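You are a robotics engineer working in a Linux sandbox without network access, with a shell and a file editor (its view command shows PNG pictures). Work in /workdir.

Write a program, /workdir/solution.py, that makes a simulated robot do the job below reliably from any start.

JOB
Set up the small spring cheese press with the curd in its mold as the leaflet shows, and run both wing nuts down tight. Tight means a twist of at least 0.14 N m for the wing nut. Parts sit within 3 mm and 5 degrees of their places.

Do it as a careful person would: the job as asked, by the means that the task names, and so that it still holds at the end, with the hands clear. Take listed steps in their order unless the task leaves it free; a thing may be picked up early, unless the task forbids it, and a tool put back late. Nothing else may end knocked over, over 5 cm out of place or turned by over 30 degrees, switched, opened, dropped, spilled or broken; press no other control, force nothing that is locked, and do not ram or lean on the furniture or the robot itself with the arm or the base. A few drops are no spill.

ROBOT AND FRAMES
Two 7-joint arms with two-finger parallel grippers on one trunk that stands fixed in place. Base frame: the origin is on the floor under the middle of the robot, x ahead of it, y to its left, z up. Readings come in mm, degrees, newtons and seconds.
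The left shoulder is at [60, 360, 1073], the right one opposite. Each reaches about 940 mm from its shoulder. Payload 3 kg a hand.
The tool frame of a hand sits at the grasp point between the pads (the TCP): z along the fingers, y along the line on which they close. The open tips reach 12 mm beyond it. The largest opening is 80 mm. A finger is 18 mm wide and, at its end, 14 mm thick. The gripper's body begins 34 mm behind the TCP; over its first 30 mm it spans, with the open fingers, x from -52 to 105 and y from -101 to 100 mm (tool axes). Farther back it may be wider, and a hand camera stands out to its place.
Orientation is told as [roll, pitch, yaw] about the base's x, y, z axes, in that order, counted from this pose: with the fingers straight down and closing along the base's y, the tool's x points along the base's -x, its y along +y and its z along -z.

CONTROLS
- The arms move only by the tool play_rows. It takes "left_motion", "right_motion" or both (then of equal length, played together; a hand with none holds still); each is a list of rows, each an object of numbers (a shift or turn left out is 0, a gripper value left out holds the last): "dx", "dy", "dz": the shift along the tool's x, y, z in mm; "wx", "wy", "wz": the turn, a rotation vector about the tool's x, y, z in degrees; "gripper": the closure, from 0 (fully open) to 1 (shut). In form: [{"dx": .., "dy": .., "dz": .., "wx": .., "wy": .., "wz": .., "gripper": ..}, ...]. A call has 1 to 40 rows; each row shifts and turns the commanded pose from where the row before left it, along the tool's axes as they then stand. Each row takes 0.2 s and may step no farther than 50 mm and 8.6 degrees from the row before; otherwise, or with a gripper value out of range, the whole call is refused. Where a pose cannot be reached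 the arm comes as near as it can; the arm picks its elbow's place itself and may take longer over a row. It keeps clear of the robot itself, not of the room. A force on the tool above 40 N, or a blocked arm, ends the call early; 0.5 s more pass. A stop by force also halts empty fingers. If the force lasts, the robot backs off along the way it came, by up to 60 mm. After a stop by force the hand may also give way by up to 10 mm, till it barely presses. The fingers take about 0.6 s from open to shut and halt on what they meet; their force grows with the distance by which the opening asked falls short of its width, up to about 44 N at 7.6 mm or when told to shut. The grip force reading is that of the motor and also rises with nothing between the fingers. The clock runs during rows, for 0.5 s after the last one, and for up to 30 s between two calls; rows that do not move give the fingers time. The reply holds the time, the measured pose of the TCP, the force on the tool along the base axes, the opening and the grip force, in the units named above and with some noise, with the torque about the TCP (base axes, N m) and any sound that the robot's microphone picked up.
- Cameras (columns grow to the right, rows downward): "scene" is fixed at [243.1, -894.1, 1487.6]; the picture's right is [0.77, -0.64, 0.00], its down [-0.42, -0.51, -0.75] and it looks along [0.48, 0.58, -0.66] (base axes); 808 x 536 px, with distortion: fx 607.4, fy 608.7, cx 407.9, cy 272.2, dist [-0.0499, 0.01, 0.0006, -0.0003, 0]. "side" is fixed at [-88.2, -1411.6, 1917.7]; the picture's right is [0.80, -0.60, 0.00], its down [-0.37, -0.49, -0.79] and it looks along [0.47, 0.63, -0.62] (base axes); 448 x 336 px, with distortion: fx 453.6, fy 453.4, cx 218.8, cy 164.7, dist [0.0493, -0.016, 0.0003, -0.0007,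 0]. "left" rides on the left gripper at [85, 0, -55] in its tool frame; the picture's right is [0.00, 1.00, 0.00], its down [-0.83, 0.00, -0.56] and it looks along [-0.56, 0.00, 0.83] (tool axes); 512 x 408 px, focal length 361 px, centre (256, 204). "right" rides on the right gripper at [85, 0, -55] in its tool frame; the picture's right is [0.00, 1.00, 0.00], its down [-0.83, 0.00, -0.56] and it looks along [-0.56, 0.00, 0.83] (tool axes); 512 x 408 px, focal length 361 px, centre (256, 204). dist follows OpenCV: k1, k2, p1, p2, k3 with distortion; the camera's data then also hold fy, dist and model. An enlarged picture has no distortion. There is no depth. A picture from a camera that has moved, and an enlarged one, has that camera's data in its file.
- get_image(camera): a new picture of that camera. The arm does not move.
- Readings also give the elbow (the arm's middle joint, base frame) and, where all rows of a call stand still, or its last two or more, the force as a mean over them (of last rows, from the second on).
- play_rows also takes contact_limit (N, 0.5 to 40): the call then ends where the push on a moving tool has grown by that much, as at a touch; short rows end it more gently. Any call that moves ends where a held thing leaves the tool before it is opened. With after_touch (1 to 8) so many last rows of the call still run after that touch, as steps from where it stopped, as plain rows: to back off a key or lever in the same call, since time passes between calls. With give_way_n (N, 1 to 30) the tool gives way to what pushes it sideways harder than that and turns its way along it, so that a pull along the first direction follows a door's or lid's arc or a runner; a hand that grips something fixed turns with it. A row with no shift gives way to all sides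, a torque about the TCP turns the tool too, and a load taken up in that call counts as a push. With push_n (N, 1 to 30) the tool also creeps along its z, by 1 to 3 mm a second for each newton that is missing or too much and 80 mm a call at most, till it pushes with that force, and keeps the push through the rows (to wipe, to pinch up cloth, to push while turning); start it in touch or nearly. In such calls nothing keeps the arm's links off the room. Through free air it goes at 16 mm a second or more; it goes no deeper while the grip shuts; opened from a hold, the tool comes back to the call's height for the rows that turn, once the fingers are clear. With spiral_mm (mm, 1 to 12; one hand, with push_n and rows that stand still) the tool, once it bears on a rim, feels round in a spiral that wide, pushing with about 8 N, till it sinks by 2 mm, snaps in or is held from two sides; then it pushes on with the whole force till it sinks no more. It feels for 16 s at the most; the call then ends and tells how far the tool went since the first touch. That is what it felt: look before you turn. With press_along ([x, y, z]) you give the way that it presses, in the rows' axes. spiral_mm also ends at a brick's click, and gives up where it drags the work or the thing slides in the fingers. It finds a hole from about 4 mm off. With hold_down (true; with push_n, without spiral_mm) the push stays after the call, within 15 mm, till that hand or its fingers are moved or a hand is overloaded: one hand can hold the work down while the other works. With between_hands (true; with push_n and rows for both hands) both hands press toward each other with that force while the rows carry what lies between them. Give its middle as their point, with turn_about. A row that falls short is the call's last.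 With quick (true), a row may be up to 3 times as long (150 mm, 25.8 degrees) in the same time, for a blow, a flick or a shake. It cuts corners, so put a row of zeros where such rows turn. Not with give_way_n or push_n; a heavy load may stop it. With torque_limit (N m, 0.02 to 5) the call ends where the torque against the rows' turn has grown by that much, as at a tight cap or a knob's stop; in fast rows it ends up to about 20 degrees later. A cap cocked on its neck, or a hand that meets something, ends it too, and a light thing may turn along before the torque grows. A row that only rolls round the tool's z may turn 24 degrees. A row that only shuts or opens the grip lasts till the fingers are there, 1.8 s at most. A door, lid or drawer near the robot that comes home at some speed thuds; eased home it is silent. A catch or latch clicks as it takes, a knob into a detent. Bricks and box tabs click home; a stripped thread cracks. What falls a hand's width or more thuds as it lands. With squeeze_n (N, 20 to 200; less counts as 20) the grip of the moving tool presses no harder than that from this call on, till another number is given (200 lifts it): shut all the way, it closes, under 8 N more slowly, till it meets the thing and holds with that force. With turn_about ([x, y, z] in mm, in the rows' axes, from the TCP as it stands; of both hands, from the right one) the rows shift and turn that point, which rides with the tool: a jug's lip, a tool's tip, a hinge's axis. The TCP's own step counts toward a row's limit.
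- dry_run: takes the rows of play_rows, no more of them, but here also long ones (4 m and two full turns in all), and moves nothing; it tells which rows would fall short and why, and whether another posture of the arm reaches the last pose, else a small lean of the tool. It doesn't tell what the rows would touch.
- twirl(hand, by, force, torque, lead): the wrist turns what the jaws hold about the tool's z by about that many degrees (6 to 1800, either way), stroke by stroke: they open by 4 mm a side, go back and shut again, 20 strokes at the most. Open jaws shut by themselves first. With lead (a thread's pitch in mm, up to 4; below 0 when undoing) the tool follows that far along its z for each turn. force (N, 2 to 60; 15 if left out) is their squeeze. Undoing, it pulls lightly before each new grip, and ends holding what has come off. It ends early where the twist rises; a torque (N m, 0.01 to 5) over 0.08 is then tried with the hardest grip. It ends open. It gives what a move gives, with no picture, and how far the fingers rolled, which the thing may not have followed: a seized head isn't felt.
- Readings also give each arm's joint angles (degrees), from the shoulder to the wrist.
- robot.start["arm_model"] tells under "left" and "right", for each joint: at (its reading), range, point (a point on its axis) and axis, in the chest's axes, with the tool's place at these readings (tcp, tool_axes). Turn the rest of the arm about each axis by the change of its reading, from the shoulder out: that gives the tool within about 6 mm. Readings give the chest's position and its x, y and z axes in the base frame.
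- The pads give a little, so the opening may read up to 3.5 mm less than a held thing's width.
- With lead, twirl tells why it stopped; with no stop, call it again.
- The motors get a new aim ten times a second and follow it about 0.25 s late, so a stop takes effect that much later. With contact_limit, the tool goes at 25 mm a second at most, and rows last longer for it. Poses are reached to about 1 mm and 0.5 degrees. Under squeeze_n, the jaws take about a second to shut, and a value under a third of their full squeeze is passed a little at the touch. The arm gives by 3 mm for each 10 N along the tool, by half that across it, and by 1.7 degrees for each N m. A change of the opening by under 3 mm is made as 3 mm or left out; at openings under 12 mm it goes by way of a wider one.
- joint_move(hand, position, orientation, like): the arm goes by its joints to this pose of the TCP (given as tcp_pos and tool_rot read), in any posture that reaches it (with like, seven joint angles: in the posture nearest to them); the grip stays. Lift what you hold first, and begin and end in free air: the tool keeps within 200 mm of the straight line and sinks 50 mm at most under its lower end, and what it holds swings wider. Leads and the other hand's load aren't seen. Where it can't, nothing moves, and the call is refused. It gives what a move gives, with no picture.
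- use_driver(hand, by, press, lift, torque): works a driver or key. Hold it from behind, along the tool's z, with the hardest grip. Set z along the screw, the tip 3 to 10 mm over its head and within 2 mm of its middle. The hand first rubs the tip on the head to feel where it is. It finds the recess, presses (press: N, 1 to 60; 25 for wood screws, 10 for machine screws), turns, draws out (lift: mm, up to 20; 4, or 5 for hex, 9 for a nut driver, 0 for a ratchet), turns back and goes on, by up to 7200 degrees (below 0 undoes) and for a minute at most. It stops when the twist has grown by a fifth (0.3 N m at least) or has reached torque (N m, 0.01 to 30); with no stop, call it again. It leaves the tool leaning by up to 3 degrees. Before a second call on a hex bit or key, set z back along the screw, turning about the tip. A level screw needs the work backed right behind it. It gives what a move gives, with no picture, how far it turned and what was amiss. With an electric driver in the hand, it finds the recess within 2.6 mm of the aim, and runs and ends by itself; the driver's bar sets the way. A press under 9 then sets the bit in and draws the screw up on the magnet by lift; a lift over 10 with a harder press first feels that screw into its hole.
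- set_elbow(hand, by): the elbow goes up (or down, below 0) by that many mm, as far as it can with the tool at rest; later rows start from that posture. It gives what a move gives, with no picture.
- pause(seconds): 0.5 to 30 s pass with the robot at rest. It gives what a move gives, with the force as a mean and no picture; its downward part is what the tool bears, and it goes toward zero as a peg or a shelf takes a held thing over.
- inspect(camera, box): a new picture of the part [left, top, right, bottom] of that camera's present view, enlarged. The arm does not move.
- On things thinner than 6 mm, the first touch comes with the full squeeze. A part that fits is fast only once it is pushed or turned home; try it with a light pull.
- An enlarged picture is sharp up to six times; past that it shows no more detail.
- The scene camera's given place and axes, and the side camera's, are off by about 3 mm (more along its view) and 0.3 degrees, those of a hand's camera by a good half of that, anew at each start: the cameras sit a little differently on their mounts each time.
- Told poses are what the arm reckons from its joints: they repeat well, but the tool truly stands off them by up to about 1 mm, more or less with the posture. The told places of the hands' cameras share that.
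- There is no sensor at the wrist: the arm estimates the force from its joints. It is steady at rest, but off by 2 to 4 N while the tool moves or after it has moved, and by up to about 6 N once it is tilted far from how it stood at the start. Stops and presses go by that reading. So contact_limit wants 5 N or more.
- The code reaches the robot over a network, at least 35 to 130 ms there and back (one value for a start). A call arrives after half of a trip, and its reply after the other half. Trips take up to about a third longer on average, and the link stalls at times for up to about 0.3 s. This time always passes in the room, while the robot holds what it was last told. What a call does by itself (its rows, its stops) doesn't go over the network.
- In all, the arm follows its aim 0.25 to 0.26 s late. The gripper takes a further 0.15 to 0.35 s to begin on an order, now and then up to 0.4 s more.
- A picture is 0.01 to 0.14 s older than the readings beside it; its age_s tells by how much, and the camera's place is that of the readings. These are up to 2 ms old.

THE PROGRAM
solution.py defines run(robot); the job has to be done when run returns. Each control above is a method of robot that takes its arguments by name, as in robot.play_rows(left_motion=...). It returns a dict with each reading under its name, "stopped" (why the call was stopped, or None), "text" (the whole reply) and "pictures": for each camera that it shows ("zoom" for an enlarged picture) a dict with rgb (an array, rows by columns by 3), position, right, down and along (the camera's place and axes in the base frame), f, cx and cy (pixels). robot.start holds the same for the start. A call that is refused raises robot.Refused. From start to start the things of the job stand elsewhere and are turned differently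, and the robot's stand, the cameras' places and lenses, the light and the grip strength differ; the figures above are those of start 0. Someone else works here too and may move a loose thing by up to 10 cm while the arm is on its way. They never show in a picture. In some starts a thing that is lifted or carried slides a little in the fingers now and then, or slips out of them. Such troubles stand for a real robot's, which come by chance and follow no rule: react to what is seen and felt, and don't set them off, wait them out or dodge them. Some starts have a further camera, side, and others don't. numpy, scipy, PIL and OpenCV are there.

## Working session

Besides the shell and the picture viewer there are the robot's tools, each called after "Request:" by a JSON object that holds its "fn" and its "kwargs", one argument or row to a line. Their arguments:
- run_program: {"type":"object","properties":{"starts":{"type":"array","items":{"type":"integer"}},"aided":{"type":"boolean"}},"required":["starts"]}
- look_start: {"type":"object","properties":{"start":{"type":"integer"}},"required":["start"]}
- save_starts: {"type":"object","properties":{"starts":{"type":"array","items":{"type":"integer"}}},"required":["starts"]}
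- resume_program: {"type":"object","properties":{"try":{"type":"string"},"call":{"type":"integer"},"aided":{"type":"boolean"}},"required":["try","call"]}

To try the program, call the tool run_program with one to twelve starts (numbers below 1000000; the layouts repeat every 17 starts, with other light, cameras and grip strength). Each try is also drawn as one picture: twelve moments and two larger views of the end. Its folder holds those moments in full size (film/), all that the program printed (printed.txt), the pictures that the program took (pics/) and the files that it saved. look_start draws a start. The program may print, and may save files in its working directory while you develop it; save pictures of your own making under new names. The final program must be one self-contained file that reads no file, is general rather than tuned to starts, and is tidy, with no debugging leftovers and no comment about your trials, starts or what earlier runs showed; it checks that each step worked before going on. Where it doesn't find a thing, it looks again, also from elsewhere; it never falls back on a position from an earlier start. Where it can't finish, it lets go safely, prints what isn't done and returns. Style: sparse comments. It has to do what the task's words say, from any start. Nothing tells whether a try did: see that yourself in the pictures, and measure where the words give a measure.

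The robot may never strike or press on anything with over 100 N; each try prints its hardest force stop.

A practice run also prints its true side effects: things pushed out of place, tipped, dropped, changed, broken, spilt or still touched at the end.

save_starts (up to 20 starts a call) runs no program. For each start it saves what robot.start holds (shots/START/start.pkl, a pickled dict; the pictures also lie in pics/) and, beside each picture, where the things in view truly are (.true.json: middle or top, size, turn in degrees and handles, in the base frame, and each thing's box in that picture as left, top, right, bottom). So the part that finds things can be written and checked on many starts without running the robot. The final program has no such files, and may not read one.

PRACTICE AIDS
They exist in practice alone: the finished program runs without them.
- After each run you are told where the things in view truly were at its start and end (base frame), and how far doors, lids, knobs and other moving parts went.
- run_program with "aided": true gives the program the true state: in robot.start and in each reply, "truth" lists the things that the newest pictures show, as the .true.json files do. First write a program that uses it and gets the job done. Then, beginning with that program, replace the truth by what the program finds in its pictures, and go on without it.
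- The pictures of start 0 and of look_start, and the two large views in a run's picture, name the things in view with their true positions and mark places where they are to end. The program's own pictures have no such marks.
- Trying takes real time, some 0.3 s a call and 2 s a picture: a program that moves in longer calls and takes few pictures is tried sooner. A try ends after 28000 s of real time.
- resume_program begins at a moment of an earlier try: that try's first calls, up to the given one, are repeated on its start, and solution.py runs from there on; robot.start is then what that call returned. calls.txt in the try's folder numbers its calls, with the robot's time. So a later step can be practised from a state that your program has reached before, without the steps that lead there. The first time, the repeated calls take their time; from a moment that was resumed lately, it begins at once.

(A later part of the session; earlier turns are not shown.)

Request:
{"fn": "run_program", "kwargs": {
  "starts": [2,14,0]
}}

```text
start 2: the program ran to its end; ended at 426 s after 381 calls; force stops 0; side effects: none; picture: runs/017_start2/film.png
truly, at the start (base frame, mm): spring press base middle [864.0, -122.0, 825.0], turned -3.0 degrees; whey dish middle [841.0, 180.0, 768.0], turned 98.0 degrees; cheese mold middle [791.0, 50.0, 787.0], turned -72.0 degrees; drained curd middle [839.0, -385.0, 778.0], turned -90.0 degrees; maple follower middle [839.0, -470.0, 773.0], turned -90.0 degrees; walnut pusher middle [931.0, -421.0, 760.0], turned -154.0 degrees; oak crossbar middle [755.0, -465.0, 774.0], turned -90.0 degrees; spring cup middle [688.0, 175.0, 762.0], turned -85.0 degrees; press spring middle [629.0, 197.0, 759.0], turned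 -108.0 degrees; wide washer middle [699.0, 74.0, 766.0], turned -92.0 degrees; spring cup middle [707.0, -397.0, 762.0], turned 105.0 degrees; press spring middle [626.0, -416.0, 759.0], turned 121.0 degrees; wide washer middle [685.0, -495.0, 766.0], turned -90.0 degrees; wing nut middle [666.0, -78.0, 753.0], turned 86.0 degrees; wing nut middle [702.0, -624.0, 753.0], turned 65.0 degrees; cheese mold board middle [775.0, 101.0, 758.0], turned -92.0 degrees
truly, at the end (base frame, mm): spring press base middle [701.0, -170.0, 825.0], turned 15.0 degrees; whey dish middle [702.0, -171.0, 772.0], turned 113.0 degrees; cheese mold middle [703.0, -170.0, 795.0], turned -114.0 degrees; drained curd middle [704.0, -170.0, 786.0], turned -93.0 degrees; maple follower middle [839.0, -470.0, 773.0], turned -90.0 degrees; walnut pusher middle [931.0, -421.0, 760.0], turned -154.0 degrees; oak crossbar middle [755.0, -465.0, 774.0], turned -90.0 degrees; spring cup middle [688.0, 175.0, 762.0], turned -85.0 degrees; press spring middle [629.0, 197.0, 759.0], turned -108.0 degrees; wide washer middle [699.0, 74.0, 766.0], turned -92.0 degrees; spring cup middle [707.0, -397.0, 762.0], turned 105.0 degrees; press spring middle [626.0, -416.0, 759.0], turned 121.0 degrees; wide washer middle [685.0, -495.0, 766.0], turned -90.0 degrees; wing nut middle [654.0, -66.0, 755.0], turned 48.0 degrees; wing nut middle [702.0, -624.0, 753.0], turned 65.0 degrees; curd board middle [760.0, -465.0, 758.0], turned -90.0 degrees
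trying again: the dish does not sit right
trying again: stopped in row 1 (right hand): the held thing left the tool; the commanded pose is now the measured one
trying again: the curd does not sit right
trying again: no hand can take the curd where it lies
trying again: no hand can take the curd where it lies
trying again: no hand can take the curd where it lies
trying again: no hand can take the curd where it lies
trying again: no hand can take the curd where it lies
real 472

start 14: the program ran to its end; ended at 327 s after 285 calls; force stops 0; side effects: none; picture: runs/017_start14/film.png
truly, at the start (base frame, mm): spring press base middle [797.0, -135.0, 825.0], turned 21.0 degrees; whey dish middle [904.0, 112.0, 763.0], turned 129.0 degrees; cheese mold middle [762.0, 72.0, 787.0], turned 115.0 degrees; drained curd middle [923.0, -320.0, 766.0], turned -115.0 degrees; maple follower middle [820.0, -381.0, 773.0], turned -20.0 degrees; walnut pusher middle [910.0, -482.0, 760.0], turned 25.0 degrees; oak crossbar middle [755.0, -415.0, 774.0], turned -90.0 degrees; spring cup middle [658.0, 168.0, 762.0], turned -116.0 degrees; press spring middle [630.0, 260.0, 759.0], turned -40.0 degrees; wide washer middle [685.0, 105.0, 766.0], turned -90.0 degrees; spring cup middle [705.0, -347.0, 762.0], turned 153.0 degrees; press spring middle [683.0, -558.0, 759.0], turned -63.0 degrees; wide washer middle [685.0, -445.0, 766.0], turned -90.0 degrees; wing nut middle [696.0, 51.0, 765.0], turned 89.0 degrees; wing nut middle [620.0, -385.0, 755.0], turned 84.0 degrees; cheese mold board middle [760.0, 135.0, 758.0], turned -90.0 degrees
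truly, at the end (base frame, mm): spring press base middle [684.0, -98.0, 825.0], turned -7.0 degrees; whey dish middle [938.0, 68.0, 756.0], turned 128.0 degrees; cheese mold middle [762.0, 72.0, 787.0], turned 115.0 degrees; drained curd middle [923.0, -320.0, 766.0], turned -115.0 degrees; maple follower middle [820.0, -381.0, 773.0], turned -20.0 degrees; walnut pusher middle [910.0, -482.0, 760.0], turned 25.0 degrees; oak crossbar middle [755.0, -415.0, 774.0], turned -90.0 degrees; spring cup middle [658.0, 168.0, 762.0], turned -116.0 degrees; press spring middle [630.0, 260.0, 759.0], turned -40.0 degrees; wide washer middle [685.0, 105.0, 766.0], turned -90.0 degrees; spring cup middle [705.0, -347.0, 762.0], turned 153.0 degrees; press spring middle [683.0, -558.0, 759.0], turned -63.0 degrees; wide washer middle [685.0, -445.0, 766.0], turned -90.0 degrees; wing nut middle [674.0, 55.0, 767.0], turned -102.0 degrees; wing nut middle [620.0, -385.0, 755.0], turned 84.0 degrees; cheese mold board middle [760.0, 135.0, 758.0], turned -90.0 degrees
trying again: the jaws did not close on the nut as they should
trying again: the dish is not where it was
trying again: no hand can take the dish where it lies
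trying again: no hand can take the dish where it lies
trying again: no hand can take the dish where it lies
trying again: no hand can take the dish where it lies
trying again: no hand can take the dish where it lies
trying again: no hand can take the dish where it lies
real 335

start 0: the program ran to its end; ended at 945 s after 759 calls; force stops 0; side effects: none; picture: runs/017_start0/film.png
truly, at the start (base frame, mm): spring press base middle [811.0, -206.0, 825.0], turned -97.0 degrees; whey dish middle [860.0, 161.0, 768.0], turned 178.0 degrees; cheese mold middle [747.0, 54.0, 787.0], turned 94.0 degrees; drained curd middle [839.0, -385.0, 778.0], turned -90.0 degrees; maple follower middle [926.0, -537.0, 761.0], turned 36.0 degrees; walnut pusher middle [839.0, -550.0, 772.0], turned -90.0 degrees; oak crossbar middle [755.0, -465.0, 774.0], turned -90.0 degrees; spring cup middle [643.0, 162.0, 762.0], turned -107.0 degrees; press spring middle [718.0, 171.0, 771.0], turned -9.0 degrees; wide washer middle [675.0, 74.0, 766.0], turned -91.0 degrees; spring cup middle [644.0, -376.0, 762.0], turned 163.0 degrees; press spring middle [627.0, -553.0, 759.0], turned -134.0 degrees; wide washer middle [685.0, -495.0, 766.0], turned -90.0 degrees; wing nut middle [701.0, -33.0, 755.0], turned -156.0 degrees; wing nut middle [654.0, -640.0, 753.0], turned 124.0 degrees; cheese mold board middle [751.0, 102.0, 758.0], turned -91.0 degrees
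truly, at the end (base frame, mm): spring press base middle [710.0, -175.0, 825.0], turned -47.0 degrees; whey dish middle [808.0, 109.0, 768.0], turned -95.0 degrees; cheese mold middle [780.0, 12.0, 787.0], turned 93.0 degrees; drained curd middle [839.0, -385.0, 778.0], turned -90.0 degrees; maple follower middle [926.0, -537.0, 761.0], turned 36.0 degrees; walnut pusher middle [839.0, -550.0, 772.0], turned -90.0 degrees; oak crossbar middle [755.0, -465.0, 774.0], turned -90.0 degrees; press spring middle [717.0, 170.0, 771.0], turned -9.0 degrees; wide washer middle [675.0, 72.0, 766.0], turned -91.0 degrees; spring cup middle [644.0, -376.0, 762.0], turned 163.0 degrees; press spring middle [627.0, -553.0, 759.0], turned -134.0 degrees; wide washer middle [685.0, -495.0, 766.0], turned -90.0 degrees; wing nut middle [657.0, -294.0, 755.0], turned 167.0 degrees; wing nut middle [654.0, -640.0, 753.0], turned 124.0 degrees; cheese mold board middle [750.0, 101.0, 758.0], turned -91.0 degrees
trying again: the jaws did not close on the nut as they should
trying again: stopped in row 2 (left hand): the held thing left the tool; the commanded pose is now the measured one
trying again: the dish is not where it was
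trying again: the dish is not where it was
trying again: the dish is not where it was
trying again: the dish is not where it was
trying again: the dish is not where it was
trying again: the dish is not where it was
trying again: the dish is not where it was
real 1038
```

```bash
cd /workdir; wc -l src/*.py dev/*; cat src/h_work.py src/i_job.py
```

```text
     243 src/a_geom.py
      85 src/b_parts.py
     151 src/c_fit.py
     224 src/d_arm.py
     275 src/e_find.py
     275 src/f_plan.py
     175 src/g_look.py
     223 src/h_work.py
      53 src/i_job.py
   61674 dev/close3.pkl
      60 dev/core0.py
       8 dev/ed.py
      17 dev/exp_head.py
   32270 dev/fingers.pkl
       2 dev/lg.sh
      33 dev/lib.py
   13120 dev/m0.png
   14493 dev/m1.png
   10590 dev/m2.png
       2 dev/mk.sh
       1 dev/mkexp.sh
       2 dev/par.sh
      15 dev/rect.py
      12 dev/run_all.py
      10 dev/sheet.py
      12 dev/show.py
      16 dev/sim0.py
      19 dev/t1.py
      32 dev/t2.py
      13 dev/t3.py
      22 dev/t4.py
     120 dev/tail.py
       9 dev/truth.py
    5004 dev/v.png
    4867 dev/v2.png
  144127 total


# ---------------------------------------------------------------- handling the parts

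# What leads each part into place; the heights over the table of its foot there and where it is first led; how far it may fall and lean.
Seat = collections.namedtuple('Seat', 'guide foot mouth fall lean')
SEATS = {'dish': Seat('base', RECESS, SLAB, 1.5, 1.6), 'mold': Seat('dish', 20, 27, 2, 3), 'curd': Seat('mold', 20, 80, 38, 5),
         'follower': Seat('mold', 62, 80, 6, 4.5), 'pusher': Seat('follower', 74, 94, 6, 4.5), 'bar': Seat('rod', 104, ROD_TOP, 8, 3),
         'cup': Seat('rod', 118, ROD_TOP, 25, 6), 'spring': Seat('rod', 120, ROD_TOP, 6, 6), 'washer': Seat('rod', 148, ROD_TOP, 5, 7),
         'nut': Seat('rod', ROD_TOP - 2, ROD_TOP, 1, 6)}
# The curd is only nipped to this width; the small parts are squeezed with this force.
CURD_GRIP, LIGHT_SQUEEZE, FULL_SQUEEZE = 45.0, 20, 200
TRIES = 9


class Handler(Looker):
    """Picks things up and puts them down."""

    def carrier(self):
        return next((arm for arm in self.arms if arm.held), None)

    def feel(self, arm):
        """Finds how the held thing sits between the pads."""
        thing = arm.held
        if arm.width < max(arm.held_width - 5, 1):
            raise Trouble(f'the {thing.kind} has left the hand')
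        near = apply(arm.load, thing.shape.middle) if thing.shape.radius < 45 else np.array([0, 0, 10.0])
        view = arm.view(apply(arm.tool, near), min(1.15 * thing.shape.radius + 8, 70), past_load=False)
        axes, T = arm.tool[:3, :3], arm.tool @ arm.load
        starts = [shifted(rotated(T, turn(axes[:, 1], pitch), arm.tool[:3, 3]), axes @ (x, 0, z))
                  for pitch, x, z in itertools.product((0, -15, 15), (0, -4, 4), (0, -4, 4, 9))]
        fits = [Fit(thing.shape, start, [view], (2, 0.4, 2, 3, 6, 3), axes=axes) for start in starts]
        stayed = fits[0].refine(1.0, 0.6, 0.4, 0.25)
        slid = best_fit(fits[1:], (2.0, 1.2, 0.7, 0.4, 0.25))
        fit = slid if slid.gain > 1.15 * stayed.gain + 0.2 else stayed
        self.fit = fit, stayed, slid, view
        if fit.score < SEEN:
            raise Trouble(f'the {thing.kind} does not show in the hand')
        arm.load = inverse(arm.tool) @ fit.pose

    def shove(self, thing, doubt):
        push = Planner(self.scene, self.arms, thing, None, doubt).shove()
        if not push:
            raise Trouble(f'no hand can take the {thing.kind} where it lies')
        arm, start, stop, end = push
        self.travel(arm, raised(start, 45))
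        arm.grip(0)
        arm.settle(raised(start, 20))
        if arm.lower(start[2, 3]):
            arm.follow(arm.track([shifted(arm.aim, (stop - start)[:3, 3])], 4), contact_limit=10)
            thing.pose = shifted(thing.pose, end - thing.middle)
        arm.move(raised(shifted(arm.aim, 3 * unit((start - stop)[:3, 3])), 45))
        arm.grip(FULLY_OPEN)

    def size_up(self, thing, goal, doubt):
        """Looks at a thing from where the hand will come, until the way to take it is settled."""
        grasp = Planner(self.scene, self.arms, thing, goal(), doubt).grasp()
        for looks in range(6):
            views = self.examine(thing, grasp.arm, grasp.tool[:3, :3]) if grasp else self.examine(thing)
            self.recognise(thing, views)
            before, grasp = grasp, Planner(self.scene, self.arms, thing, goal(), doubt).grasp()
            if not grasp:
                self.shove(thing, doubt)
            elif before and grasp.arm is before.arm and (looks or apart(grasp.tool, before.tool) < 20):
                return grasp, views
        raise Trouble(f'no hand can take the {thing.kind} where it lies')

    def take(self, thing, goal, doubt):
        grasp, views = self.size_up(thing, goal, doubt)
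        arm, seen = grasp.arm, thing.pose
        clear = np.clip(apply(seen, thing.shape.corners)[:, 2].max() - grasp.tool[2, 3] + 20, 12, 45)
        self.travel(arm, raised(grasp.tool, clear + 25))
        if thing.kind != 'base':
            self.confirm(thing, views + [self.picture(arm, thing)])
        tool = shifted(grasp.tool, thing.middle - apply(seen, thing.shape.middle))
        arm.grip(grasp.opening)
        arm.settle(raised(tool, clear))
        if not arm.lower(tool[2, 3]) and arm.tool[2, 3] > tool[2, 3] + 2.5:
            raise Trouble(f'the fingers met something on the way to the {thing.kind}')
        nip = grasp.width + CURD_GRIP - 49.5 if thing.kind == 'curd' else 0
        arm.grip(nip, squeeze_n=LIGHT_SQUEEZE if thing.shape.radius < 25 else FULL_SQUEEZE)
        if not nip and not -min(4.5, grasp.width / 2) < arm.width - grasp.width < 2.5:
            arm.grip(grasp.opening)
            raise Trouble(f'the jaws did not close on the {thing.kind} as they should')
        arm.held, arm.load, arm.held_width = thing, inverse(arm.tool) @ thing.pose, arm.width
        arm.load[1, 3] -= (inverse(arm.tool) @ tool)[1, 3]
        return arm

    def pick_up(self, thing, goal, doubt):
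        arm = self.take(thing, goal, doubt)
        arm.move(raised(arm.aim, 25))
        self.feel(arm)

    def confirm(self, thing, views):
        """Refines a pose with a last picture that must still show the thing there."""
        fit = Fit(thing.shape, thing.pose, views, (3, 3, 3, 4, 4, 4)).refine(0.7, 0.4, 0.25)
        if Fit(thing.shape, fit.pose, views[-1:], (1, 1, 0.5, 1, 1, 1)).refine(0.4, 0.25).score < 0.5 * fit.score:
            raise Lost(thing)
        thing.pose = fit.pose

    def line_up(self, arm, goal, doubt):
        """Holds a thing just over the place where it is to be let go."""
        for _ in range(3):
            release = Planner(self.scene, self.arms, arm.held, goal, doubt).let_go(arm)
            if not release:
                raise Trouble(f'there is no way to put the {arm.held.kind} down')
            place, rise = release.tool @ arm.load, goal.rise if release.final else 20
            self.travel(arm, raised(release.tool, rise))
            self.feel(arm)
            tool = place @ inverse(arm.load)
            if apart(tool, release.tool) < 4 and length((tool - release.tool)[:3, 3]) < 3:
                arm.settle(raised(tool, rise - 8))
                return release._replace(tool=tool)
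        raise Trouble(f'the {arm.held.kind} keeps sliding in the fingers')

    def let_go(self, arm, rest=None):
        thing = arm.held
        thing.pose = arm.tool @ arm.load if rest is None else rest
        arm.held = None
        arm.grip(min(arm.width + 9, FULLY_OPEN))
        arm.move(raised(arm.aim, np.clip(apply(thing.pose, thing.shape.corners)[:, 2].max() - arm.tool[2, 3] + 30, 25, 70)))
        arm.grip(FULLY_OPEN)
        return thing

    def find_guide(self, arm, guide, axes):
        """Looks at the part that leads the next one, and moves what is known of the press to match."""
        views = self.examine(guide, arm, axes)
        starts = [shifted(guide.pose, (x, y, 0)) for x, y in itertools.product((0, -5, 5), repeat=2)]
        fit = best_fit([Fit(guide.shape, T, views, (4, 4, 1.5, 0.5, 0.5, 2)) for T in starts], (2.0, 1.2, 0.7, 0.4, 0.25))
        self.fit = fit, views
        if fit.score < SEEN:
            raise Lost(self.scene.base)
        return (fit.pose - guide.pose)[:3, 3]

    def find_seat(self, arm, kind, rod, axes):
        scene, guide = self.scene, SEATS[kind].guide
        if kind == 'bar':
            tips = np.array([scene.rod(i).pose[:3, 3] for i in (0, 1)])
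            found = tips + [self.find_guide(arm, scene.rod(i), axes) for i in (0, 1)]
            if abs(length(found[1] - found[0]) - length(tips[1] - tips[0])) > 2:
                raise Lost(scene.base)
            turned = turn(UP, bearing(found[1] - found[0]) - bearing(tips[1] - tips[0]))
            scene.move_press(shifted(rotated(pose(), turned, tips.mean(0)), (found - tips).mean(0)))
        else:
            scene.move_press(pose(self.find_guide(arm, scene.rod(rod) if guide == 'rod' else scene.all(guide)[0], axes)))

    def seat(self, kind, rod):
        """The pose in which a part belongs on the press as it stands now."""
        base, seat = self.scene.base.pose, SEATS[kind]
        if seat.guide != 'rod':
            over = self.scene.all(seat.guide)[0].pose[:2, 3]
        else:
            over = (base if rod is None else self.scene.rod(rod).pose)[:2, 3]
        return pose(np.r_[over, base[2, 3] + seat.foot], turn(UP, bearing(base[:3, 0])))

    def seat_goal(self, kind, rod):
        seat = SEATS[kind]
        poses = spun(self.seat(kind, rod), (0, 180) if kind == 'bar' else ALL_ROUND)
        return Goal(poses, np.zeros(len(poses)), seat.fall, seat.mouth - seat.foot + 12)

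    def is_seated(self, thing, rod):
        place = self.seat(thing.kind, rod)
        return length((thing.pose - place)[:2, 3]) < 2.8 and -3 < thing.pose[2, 3] - place[2, 3] < 4 and lean(thing.pose) < SEATS[thing.kind].lean

    def insert(self, arm, release, rod):
        kind = arm.held.kind
        seat, bottom = SEATS[kind], release.tool[2, 3] + release.fall
        for level in sorted({max(release.tool[2, 3] + seat.mouth - seat.foot - 4, bottom), bottom}, reverse=True):
            if not arm.lower(level, 8 if level > bottom else 4) and arm.tool[2, 3] > bottom + 2.5:
                raise Trouble(f'the {kind} does not go in')
        thing = self.let_go(arm, release.tool @ arm.load)
        self.recognise(thing, self.examine(thing, arm, arm.aim[:3, :3]))
        if not self.is_seated(thing, rod):
            raise Trouble(f'the {kind} does not sit right')
        thing.placed = True

    def set_down(self, arm, release):
        arm.lower(release.tool[2, 3] + release.fall)
        thing = self.let_go(arm)
        self.recognise(thing, self.examine(thing, arm, arm.aim[:3, :3]))

    def recover(self, trouble):
        print(f'trying again: {trouble}')
        for arm in self.arms:
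            arm.rest(1.0)
            if arm.held:
                try:
                    self.feel(arm)
                except Trouble:
                    lost = arm.held
                    lost.pose = arm.tool @ arm.load
                    lost.pose[2, 3] = self.scene.floors(lost.middle, 0)[0]
                    arm.held, trouble = None, Lost(lost)
            if self.headroom(arm, arm.aim, 5) < 15:
                arm.move(raised(arm.aim, 20 - self.headroom(arm, arm.aim, 0).clip(-70, 0)))
            if not arm.held:
                arm.grip(FULLY_OPEN)
        if isinstance(trouble, Lost):
            self.find_again(trouble.thing)

    def find_again(self, thing):
        was = thing.pose
        self.scene.things.remove(thing)
        self.search(thing.kind, thing.middle)
        if thing.kind == 'base':
            found = self.scene.base.pose
            found = min(spun(found, (0, 180)), key=lambda T: apart(T, was))
            self.scene.base.pose = was
            self.scene.move_press(found @ inverse(was))

    def persist(self, step):
        """Repeats a step, told how many tries have failed, until it reports that it is done."""
        failures = 0
        while True:
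            try:
                if step(0.6 * failures):
                    return
            except Trouble as trouble:
                failures += 1
                if failures >= TRIES:
                    raise
                self.recover(trouble)
            failures += 0.25


# ---------------------------------------------------------------- the job

class Assembler(Handler):
    def install(self, kind, rod=None):
        def step(doubt):
            if not self.carrier():
                if len(self.scene.all(kind)) < STOCK[kind] and not self.scene.loose(kind):
                    self.search(kind)
                side = 0 if rod is None else np.sign(self.scene.rod(rod).pose[1, 3] - self.scene.rod(1 - rod).pose[1, 3])
                thing = max(self.scene.loose(kind), key=lambda t: side * t.pose[1, 3])
                self.pick_up(thing, lambda: self.seat_goal(kind, rod), doubt)
            arm = self.carrier()
            release = Planner(self.scene, self.arms, arm.held, self.seat_goal(kind, rod), doubt).let_go(arm)
            if release and release.final:
                self.find_seat(arm, kind, rod, release.tool[:3, :3])
            release = self.line_up(arm, self.seat_goal(kind, rod), doubt)
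            if not release.final:
                return self.set_down(arm, release)
            (self.start_nut if kind == 'nut' else self.insert)(arm, release, rod)
            return True
        self.persist(step)

    def haul(self, path, doubt):
        base = self.scene.base
        base.pose = path[0]
        arm = self.take(base, lambda: Goal(path[-1:], np.zeros(1), 1.0, 0), doubt)
        try:
            tools = list(path @ inverse(path[0]) @ arm.aim)
            if length((base.pose - path[0])[:3, 3]) > 10 or not arm.reaches(tools):
                raise Trouble('the base cannot be drawn that way')
            arm.move(*[raised(T, 2.5) for T in tools], tools[-1])
        finally:
            self.let_go(arm)
        self.recognise(base, self.examine(base))

    def bring_base(self):
        """Draws the base to where the arms reach all of it, clearing the way first."""
        scene = self.scene

        def step(doubt):
            if not self.carrier():
                path = best_haul(scene, self.arms, doubt)
                scene.reserved = [] if path is None else [Thing('base', T) for T in path]
                if path is None:
                    return True
                thing = next(in_the_way(scene, self.arms, scene.reserved), None)
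                if not thing:
                    return self.haul(path, doubt)
                self.pick_up(thing, lambda: None, doubt)
            self.set_down(self.carrier(), self.line_up(self.carrier(), None, doubt))
        self.persist(step)
```

```bash
cd /workdir; cat dev/run_all.py dev/tail.py dev/lg.sh dev/mk.sh dev/ed.py; cat src/b_parts.py
```

```text
def run(robot):
    w=Assembler(robot)
    try:
        w.look_round(); checkpoint(w,'look')
        w.bring_base(); checkpoint(w,'base')
        for k in ('dish','mold','curd','follower','pusher','bar'):
            log('==',k); w.install(k); checkpoint(w,k)
        for k in ('cup','spring','washer'):
            for r in (0,1):
                log('==',k,r); w.install(k,r); checkpoint(w,k+str(r))
    except Exception: log(traceback.format_exc())
    print('real %.0f'%(time.time()-T0))


# ---- development harness
import time,pickle,os,traceback
np.set_printoptions(precision=2,suppress=True,linewidth=200)
LOG=open('log.txt','w'); T0=time.time(); NOW=[0]; LAST=[None]; COUNT=[0]
def log(*a): print('%5.0f'%NOW[0],*a,file=LOG,flush=True)
def ps(T): return '%s y%.0f l%.1f'%(np.round(T[:3,3],1),bearing(T[:3,0]),lean(T))
def ts(T): return '%s y%.0f s%.1f'%(np.round(T[:3,3],1),wrap(twist(T)),slant(T))
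def say(a,tag=''):
    r=a.reply; g=lambda k:r[a.side+'_'+k]
    extra=[l[:260] for l in r['text'].split('\n') if not l.startswith(('time','left','right','chest','truth'))]
    log('   ',tag,a.side[0],ts(a.tool),'err',np.round(a.tool[:3,3]-a.aim[:3,3],1),'F',g('wrist_force'),'M',g('moment')[2],'w',g('grip_width'),g('gripper_force'),'q',[int(v) for v in g('joint angles')],extra or '')
def packv(v):
    cov=[(next((k for k,s in SHAPES.items() if s is sh),None) or float(2*np.abs(sh.corners[:,1]).min()),T,m) for sh,T,m in v.covers]
    return dict(png=cv2.imencode('.png',v.rgb)[1],camera=v.camera,f=v.f,centre=v.centre,covers=cov)
def dump(tag,**k):
    COUNT[0]+=1; os.makedirs('d',exist_ok=True)
    k['views']=[packv(v) for v in k['views']]
    pickle.dump(k,open('d/%03d_%s.pkl'%(COUNT[0],tag.replace(' ','')),'wb')); return COUNT[0]
def hook(cls,name):
    def deco(f):
        old=getattr(cls,name) if not isinstance(cls,dict) else cls[name]
        new=lambda *a,**k:f(old,*a,**k)
        if isinstance(cls,dict): cls[name]=new
        else: setattr(cls,name,new)
    return deco
@hook(Arm,'read')
def _(old,a,reply):
    old(a,reply); NOW[0]=reply['time']
    if reply['stopped']: say(a,'STOP')
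@hook(Arm,'raise_elbow')
def _(old,a):
    t=NOW[0]; q=a.reply[a.side+'_joint angles']; old(a)
    if NOW[0]!=t: log('    elbow raised from',[int(v) for v in q],'to',[int(v) for v in a.reply[a.side+'_joint angles']])
@hook(Arm,'calibrate')
def _(old,a,views):
    s=old(a,views); log('calibrated',a.side,a.mount,'%.2f'%s,'offset',a.offset); return s
@hook(Arm,'reaches')
def _(old,a,goals):
    ok=old(a,goals)
    if not ok: log('    no reach',a.side,[ts(g) for g in goals])
    return ok
@hook(globals(),'identify')
def _(old,kind,starts,views):
    LAST[0]=old(kind,starts,views); return LAST[0]
@hook(Looker,'recognise')
def _(old,w,thing,views,*a,**k):
    before=thing.pose
    try: return old(w,thing,views,*a,**k)
    finally:
        T,s=LAST[0]; n=dump('rec_'+thing.kind,kind=thing.kind,before=before,pose=T,score=s,views=views,things=[(t.kind,t.pose) for t in w.scene.things],table=w.scene.table)
        log('  recognise #%d'%n,thing.kind,'%.2f'%s,ps(T),'mid',np.round(apply(T,thing.shape.middle),1),'moved',np.round(apply(T,thing.shape.middle)-apply(before,thing.shape.middle),1))
@hook(Looker,'look_round')
def _(old,w):
    old(w); log('table %.1f'%w.scene.table,'real %.0f'%(time.time()-T0))
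    for t in w.scene.things: log('  have',t.kind,np.round(t.middle),'l%.0f y%.0f'%(lean(t.pose),bearing(t.pose[:3,0])))
@hook(Looker,'search')
def _(old,w,kind,near=None):
    log('SEARCH',kind,near); return old(w,kind,near)
@hook(Handler,'feel')
def _(old,w,arm):
    before=arm.load
    try: return old(w,arm)
    finally:
        fit,stayed,slid,view=w.fit; new=inverse(arm.tool)@fit.pose; mid=fit.shape.middle
        n=dump('feel_'+arm.held.kind,kind=arm.held.kind,before=arm.tool@before,pose=fit.pose,tool=arm.tool,score=fit.score,views=[view])
        log('  feel #%d'%n,arm.held.kind,'%.2f (gain %.1f / %.1f)'%(fit.score,stayed.gain,slid.gain),'shift',apply(new,mid)-apply(before,mid),'turn',rotvec(new[:3,:3]@before[:3,:3].T).round(1),'w',arm.width)
@hook(Handler,'find_guide')
def _(old,w,arm,guide,axes):
    w.fit=None
    try: return old(w,arm,guide,axes)
    finally:
        if w.fit:
            fit,views=w.fit; n=dump('guide_'+guide.kind,kind=guide.kind,before=guide.pose,pose=fit.pose,score=fit.score,views=views)
            log('  guide #%d'%n,guide.kind,'%.2f'%fit.score,ps(fit.pose),'moved',(fit.pose-guide.pose)[:3,3])
@hook(Handler,'confirm')
def _(old,w,thing,views):
    b=thing.middle; old(w,thing,views); dump('conf_'+thing.kind,kind=thing.kind,before=thing.pose,pose=thing.pose,score=0,views=views); log('  confirm moved',thing.middle-b)
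@hook(Planner,'onward_from')
def _(old,p,grasps,loads):
    t=time.time(); g,r=old(p,grasps,loads)
    log('  plan',p.thing.kind,'n%d'%len(grasps),'none' if not g else '%s grasp %.1f %s open %.0f -> %s %.1f %s fall %.1f lean %.0f'%(g.arm.side,g.cost,ts(g.tool),g.opening,'final' if r.final else 'stage',r.cost,ts(r.tool),r.fall,lean(r.tool@loads[[x is g for x in grasps].index(True)])),'%.1fs'%(time.time()-t))
    return g,r
@hook(Arm,'grip')
def _(old,a,width,**k):
    r=old(a,width,**k)
    if width<79: say(a,'grip %.1f'%width)
    return r
@hook(Arm,'lower')
def _(old,a,level,*b,**k):
    r=old(a,level,*b,**k); log('    lowered',r,'%.1f over the level'%(a.tool[2,3]-level),'F',a.force); return r
@hook(Handler,'recover')
def _(old,w,trouble):
    log('TROUBLE',trouble); return old(w,trouble)
@hook(Handler,'is_seated')
def _(old,w,thing,rod):
    ok=old(w,thing,rod); log('  seated',ok,thing.kind,(thing.pose-w.seat(thing.kind,rod))[:3,3],'lean %.1f'%lean(thing.pose)); return ok
def checkpoint(w,name):
    w.arms[0].read(w.robot.pause(seconds=0.5))
    sc=dict(w.scene.__dict__,things=[{k:v for k,v in t.__dict__.items() if k!='shape'} for t in w.scene.things])
    arms=[{k:v for k,v in a.__dict__.items() if k not in('robot','held')}|{'held':w.scene.things.index(a.held) if a.held else None} for a in w.arms]
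    pickle.dump((sc,arms),open('cp_%s.pkl'%name,'wb')); log('CHECKPOINT',name,'time',NOW[0],'real %.0f'%(time.time()-T0))
def restore(robot,path):
    sc,arms=pickle.load(open(path,'rb'))
    w=Assembler.__new__(Assembler); w.robot=robot; w.scene=Scene.__new__(Scene); w.scene.__dict__=sc
    things=[]
    for d in sc['things']:
        t=Thing(d['kind'],d['pose']); t.__dict__.update(d); things.append(t)
    w.scene.things=things; w.arms=[]
    for d in arms:
        a=Arm.__new__(Arm); a.__dict__=d; a.robot=robot; a.held=None if d['held'] is None else things[d['held']]; w.arms.append(a)
    return w
@hook(Planner,'shove')
def _(old,p):
    t=time.time(); r=old(p); log('  SHOVE',p.thing.kind,r and (r[0].side,ts(r[1]),ts(r[2])),'%.1fs'%(time.time()-t)); return r
@hook(globals(),'best_haul')
def _(old,scene,arms,doubt):
    t=time.time(); p=old(scene,arms,doubt); log('  haul from cost %.1f'%site_costs(scene,arms,scene.base.pose[None])[0],p is not None and (ps(p[0]),ps(p[-1]),'%.1f'%site_costs(scene,arms,p[-1:])[0]),'%.1fs'%(time.time()-t)); return p
START=int(os.getcwd().split('start')[-1].split('_')[0]) if 'start' in os.getcwd() else -1
# lg.sh run from to : compact log view by robot time
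awk -v a=${2:-0} -v b=${3:-99999} '($1+0>=a && $1+0<=b && !/  have |elbow raised/)' runs/$1/log.txt | sed 's/  */ /g; s/\[ /[/g; s/ \]/]/g' | cut -c1-${4:-210}
# usage: sh dev/mk.sh [extra files...] ; stdin is appended
cat /workdir/src/[a-y]_*.py /workdir/dev/tail.py "$@" - > /workdir/solution.py; python3 -m py_compile /workdir/solution.py
import os
os.chdir('/workdir')
def sub(p,a,b,n=1):
    s=open(p).read(); assert a in s,(p,a); open(p,'w').write(s.replace(a,b) if n==0 else s.replace(a,b,n))
def cut(p,a,b,new):
    s=open(p).read(); i=s.index(a); j=s.index(b,i) if b else len(s); open(p,'w').write(s[:i]+new+s[j:])
import glob
A,B,C,D,E,F,G,H,I=sorted(glob.glob('src/[a-i]_*.py'))


# ---------------------------------------------------------------- the parts

def rectangle(x, y, z):
    return Block.box((-x, x), (-y, y), (z - 1, z)).lines()[4:]


def board(depth, rests):
    pegs = [Tube(0, radius, BOARD, top, (x, -75), False) for radius, top, x in ((4.5, 26, -30), (7, 20, 30), (3.6, 24, 30))]
    return Shape([Block.box((-130, 130), (-depth, depth), (0, BOARD))] + pegs + rests,
                 lines=rectangle(129.5, depth - 0.5, BOARD) + rectangle(130, depth, 0.5), step=6)


ROD_TOP, SLAB, RECESS, BOARD = 159.5, 20.0, 16.0, 12.0
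RODS = [(-75.0, 0.0), (75.0, 0.0)]
WING = [(8.2, 2), (12.9, 3.3), (19.25, 12), (18.3, 18.5), (16.8, 20.3), (14.5, 20.6), (12, 19.6), (7.1, 11)]
WINGS = [Block([(side * x, z) for x, z in WING], -2.1, 2.1, axis=1) for side in (-1, 1)]

SHAPES = {
    'mold board': board(110, []),
    'curd board': board(120, [Block.box((x - 4.5, x + 4.5), (-26, 16), (BOARD, 22)) for x in (-45, 45)]),
    'base': Shape([Block.box((-100, 100), (-62, 62), (0, RECESS)), Tube(48.8, 62, RECESS, SLAB - 1, outline=False)]
                  + [Block.box((50 * side, 100 * side), (-62, 62), (RECESS, SLAB - 1)) for side in (-1, 1)]
                  + [Tube(0, 4, SLAB + 6, ROD_TOP - 1, at) for at in RODS],
                  rings=[(49, SLAB - 1), (50, SLAB), (48.8, RECESS)] + [(3.1, ROD_TOP, at) for at in RODS],
                  lines=rectangle(100.5, 62.5, SLAB) + rectangle(100, 62, 0.5), step=4),
    'rod': Shape([Tube(0, 4, -25, -1)], rings=[(3.1, 0), (4, -1)], step=0.7),
    'dish': Shape([Tube(46, 48, 0, 22), Tube(0, 47, 0, 2, outline=False), Tube(30, 33, 2, 9, outline=False)],
                  rings=[(48, 22), (46, 22), (48, 0), (33, 10.5), (31.8, 10.5), (30, 9)], step=4),
    'mold': Shape([Tube(25.9, 29.25, 0, 60)], rings=[(29.25, 60), (26.2, 60), (29.25, 0)], step=2.5),
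    'curd': Shape([Tube(0, 24.75, 2, 40)], rings=[(23.5, 42), (24.3, 1)], step=2.5),
    'follower': Shape([Tube(0, 25.35, 1, 11), Tube(0, 8, 12, 30)],
                      rings=[(25.35, 10.8), (24.4, 12), (25.35, 1), (6, 32), (8, 12)], step=2),
    'pusher': Shape([Tube(8.85, 23.5, 0, 30)], rings=[(23.5, 30), (23.5, 0), (8.85, 28.5), (10.35, 30)], step=2),
    'bar': Shape([Block.box((-96, 96), (-16, 16), (0, 13))],
                 rings=[(r, z, at) for r, z in ((5, 13.2), (5.6, 14)) for at in RODS],
                 lines=rectangle(95, 15, 14) + rectangle(96, 16, 13) + rectangle(96, 16, 1), step=2.5),
    'cup': Shape([Tube(9.1, 12.5, 0, 10), Tube(10.15, 12.5, 10, 11, outline=False), Tube(4.7, 12, 0, 2, outline=False)],
                 rings=[(12.5, 11), (12.5, 0), (10.15, 11), (9.1, 10), (4.7, 2), (4.7, 0)], step=1.2),
    'spring': Shape([Tube(6.3, 8.3, 1, 27)], rings=[(8.3, 27), (6.3, 27), (8.3, 1), (6.3, 1)], step=1.2),
    'washer': Shape([Tube(4.5, 12.5, 0, 2.5)], rings=[(12.5, 2.5), (12.5, 0), (4.95, 2.5)], step=1.2),
    'nut': Shape([Tube(4.2, 8.4, 0, 11)] + WINGS, rings=[(8.4, 0), (8.4, 11), (5, 11), (5, 0)],
                 lines=[line for w in WINGS for i, line in enumerate(w.lines()) if i % 8 < 7], step=1.2),
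}

STOCK = {'curd board': 1, 'mold board': 1, 'base': 1, 'bar': 1, 'dish': 1, 'mold': 1, 'curd': 1, 'follower': 1, 'pusher': 1,
         'cup': 2, 'washer': 2, 'nut': 2, 'spring': 2}

# Lightness, redness and yellowness against the wood all round, with their spreads.
COLOURS = {'mold': ((0.55, -0.35, -0.36), (0.35, 0.12, 0.13)), 'curd': ((0.47, -0.27, -0.18), (0.25, 0.09, 0.1)),
           'follower': ((0.14, 0.1, 0.36), (0.3, 0.12, 0.15)), 'pusher': ((-0.8, 0.42, 0.45), (0.35, 0.2, 0.3)),
           'cup': ((-0.7, 1.45, 0.4), (0.7, 0.45, 0.4)), 'nut': ((-0.4, 0.2, 0.88), (0.65, 0.2, 0.24)),
           'spring': ((-1.4, -0.05, -0.12), (0.5, 0.35, 0.35))}

# For things found by their edges: the height of the rim, and the floors they may stand on above the table.
RIMS = {'mold board': (BOARD, [0]), 'curd board': (BOARD, [0]), 'base': (SLAB, [0]), 'bar': (14, [22, 6]),
        'dish': (22, [0, BOARD]), 'mold': (60, [0, BOARD]), 'pusher': (30, [0, BOARD]), 'washer': (2.5, [20, BOARD, 0])}
PLATFORMS = ('mold board', 'curd board', 'base')

# The leans at which a thing may rest.
LEANS = {'cup': (0, 32, 90, 180), 'spring': (0, 90), 'nut': (0, 90, 124, 180), 'follower': (0, 20, 70, 135),
         'pusher': (0, 20, 90), 'mold': (0, 90), 'curd': (0, 90), 'dish': (0, 10), 'washer': (0, 25)}
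# The leans from which a thing falls upright when it is let go.
STEADY = {'nut': 30, 'cup': 32, 'washer': 32, 'spring': 15, 'pusher': 27, 'follower': 27, 'mold': 21, 'curd': 21, 'dish': 21, 'bar': 10}


class Thing:
    def __init__(self, kind, T):
        self.kind, self.shape, self.pose = kind, SHAPES[kind], T
        self.placed = False

    @property
    def middle(self):
        return apply(self.pose, self.shape.middle)

    def distance(self, points):
        return self.shape.distance(apply(inverse(self.pose), points))

    def claims(self, kind, point):
        """Whether a thing of that kind, seen at that point, could only be this one."""
        if self.kind in PLATFORMS[:2] and kind not in PLATFORMS:
            return False
        outline = cv2.convexHull(np.float32(apply(self.pose, self.shape.corners)[:, :2]))
        return cv2.pointPolygonTest(outline, (float(point[0]), float(point[1])), True) > -2
```

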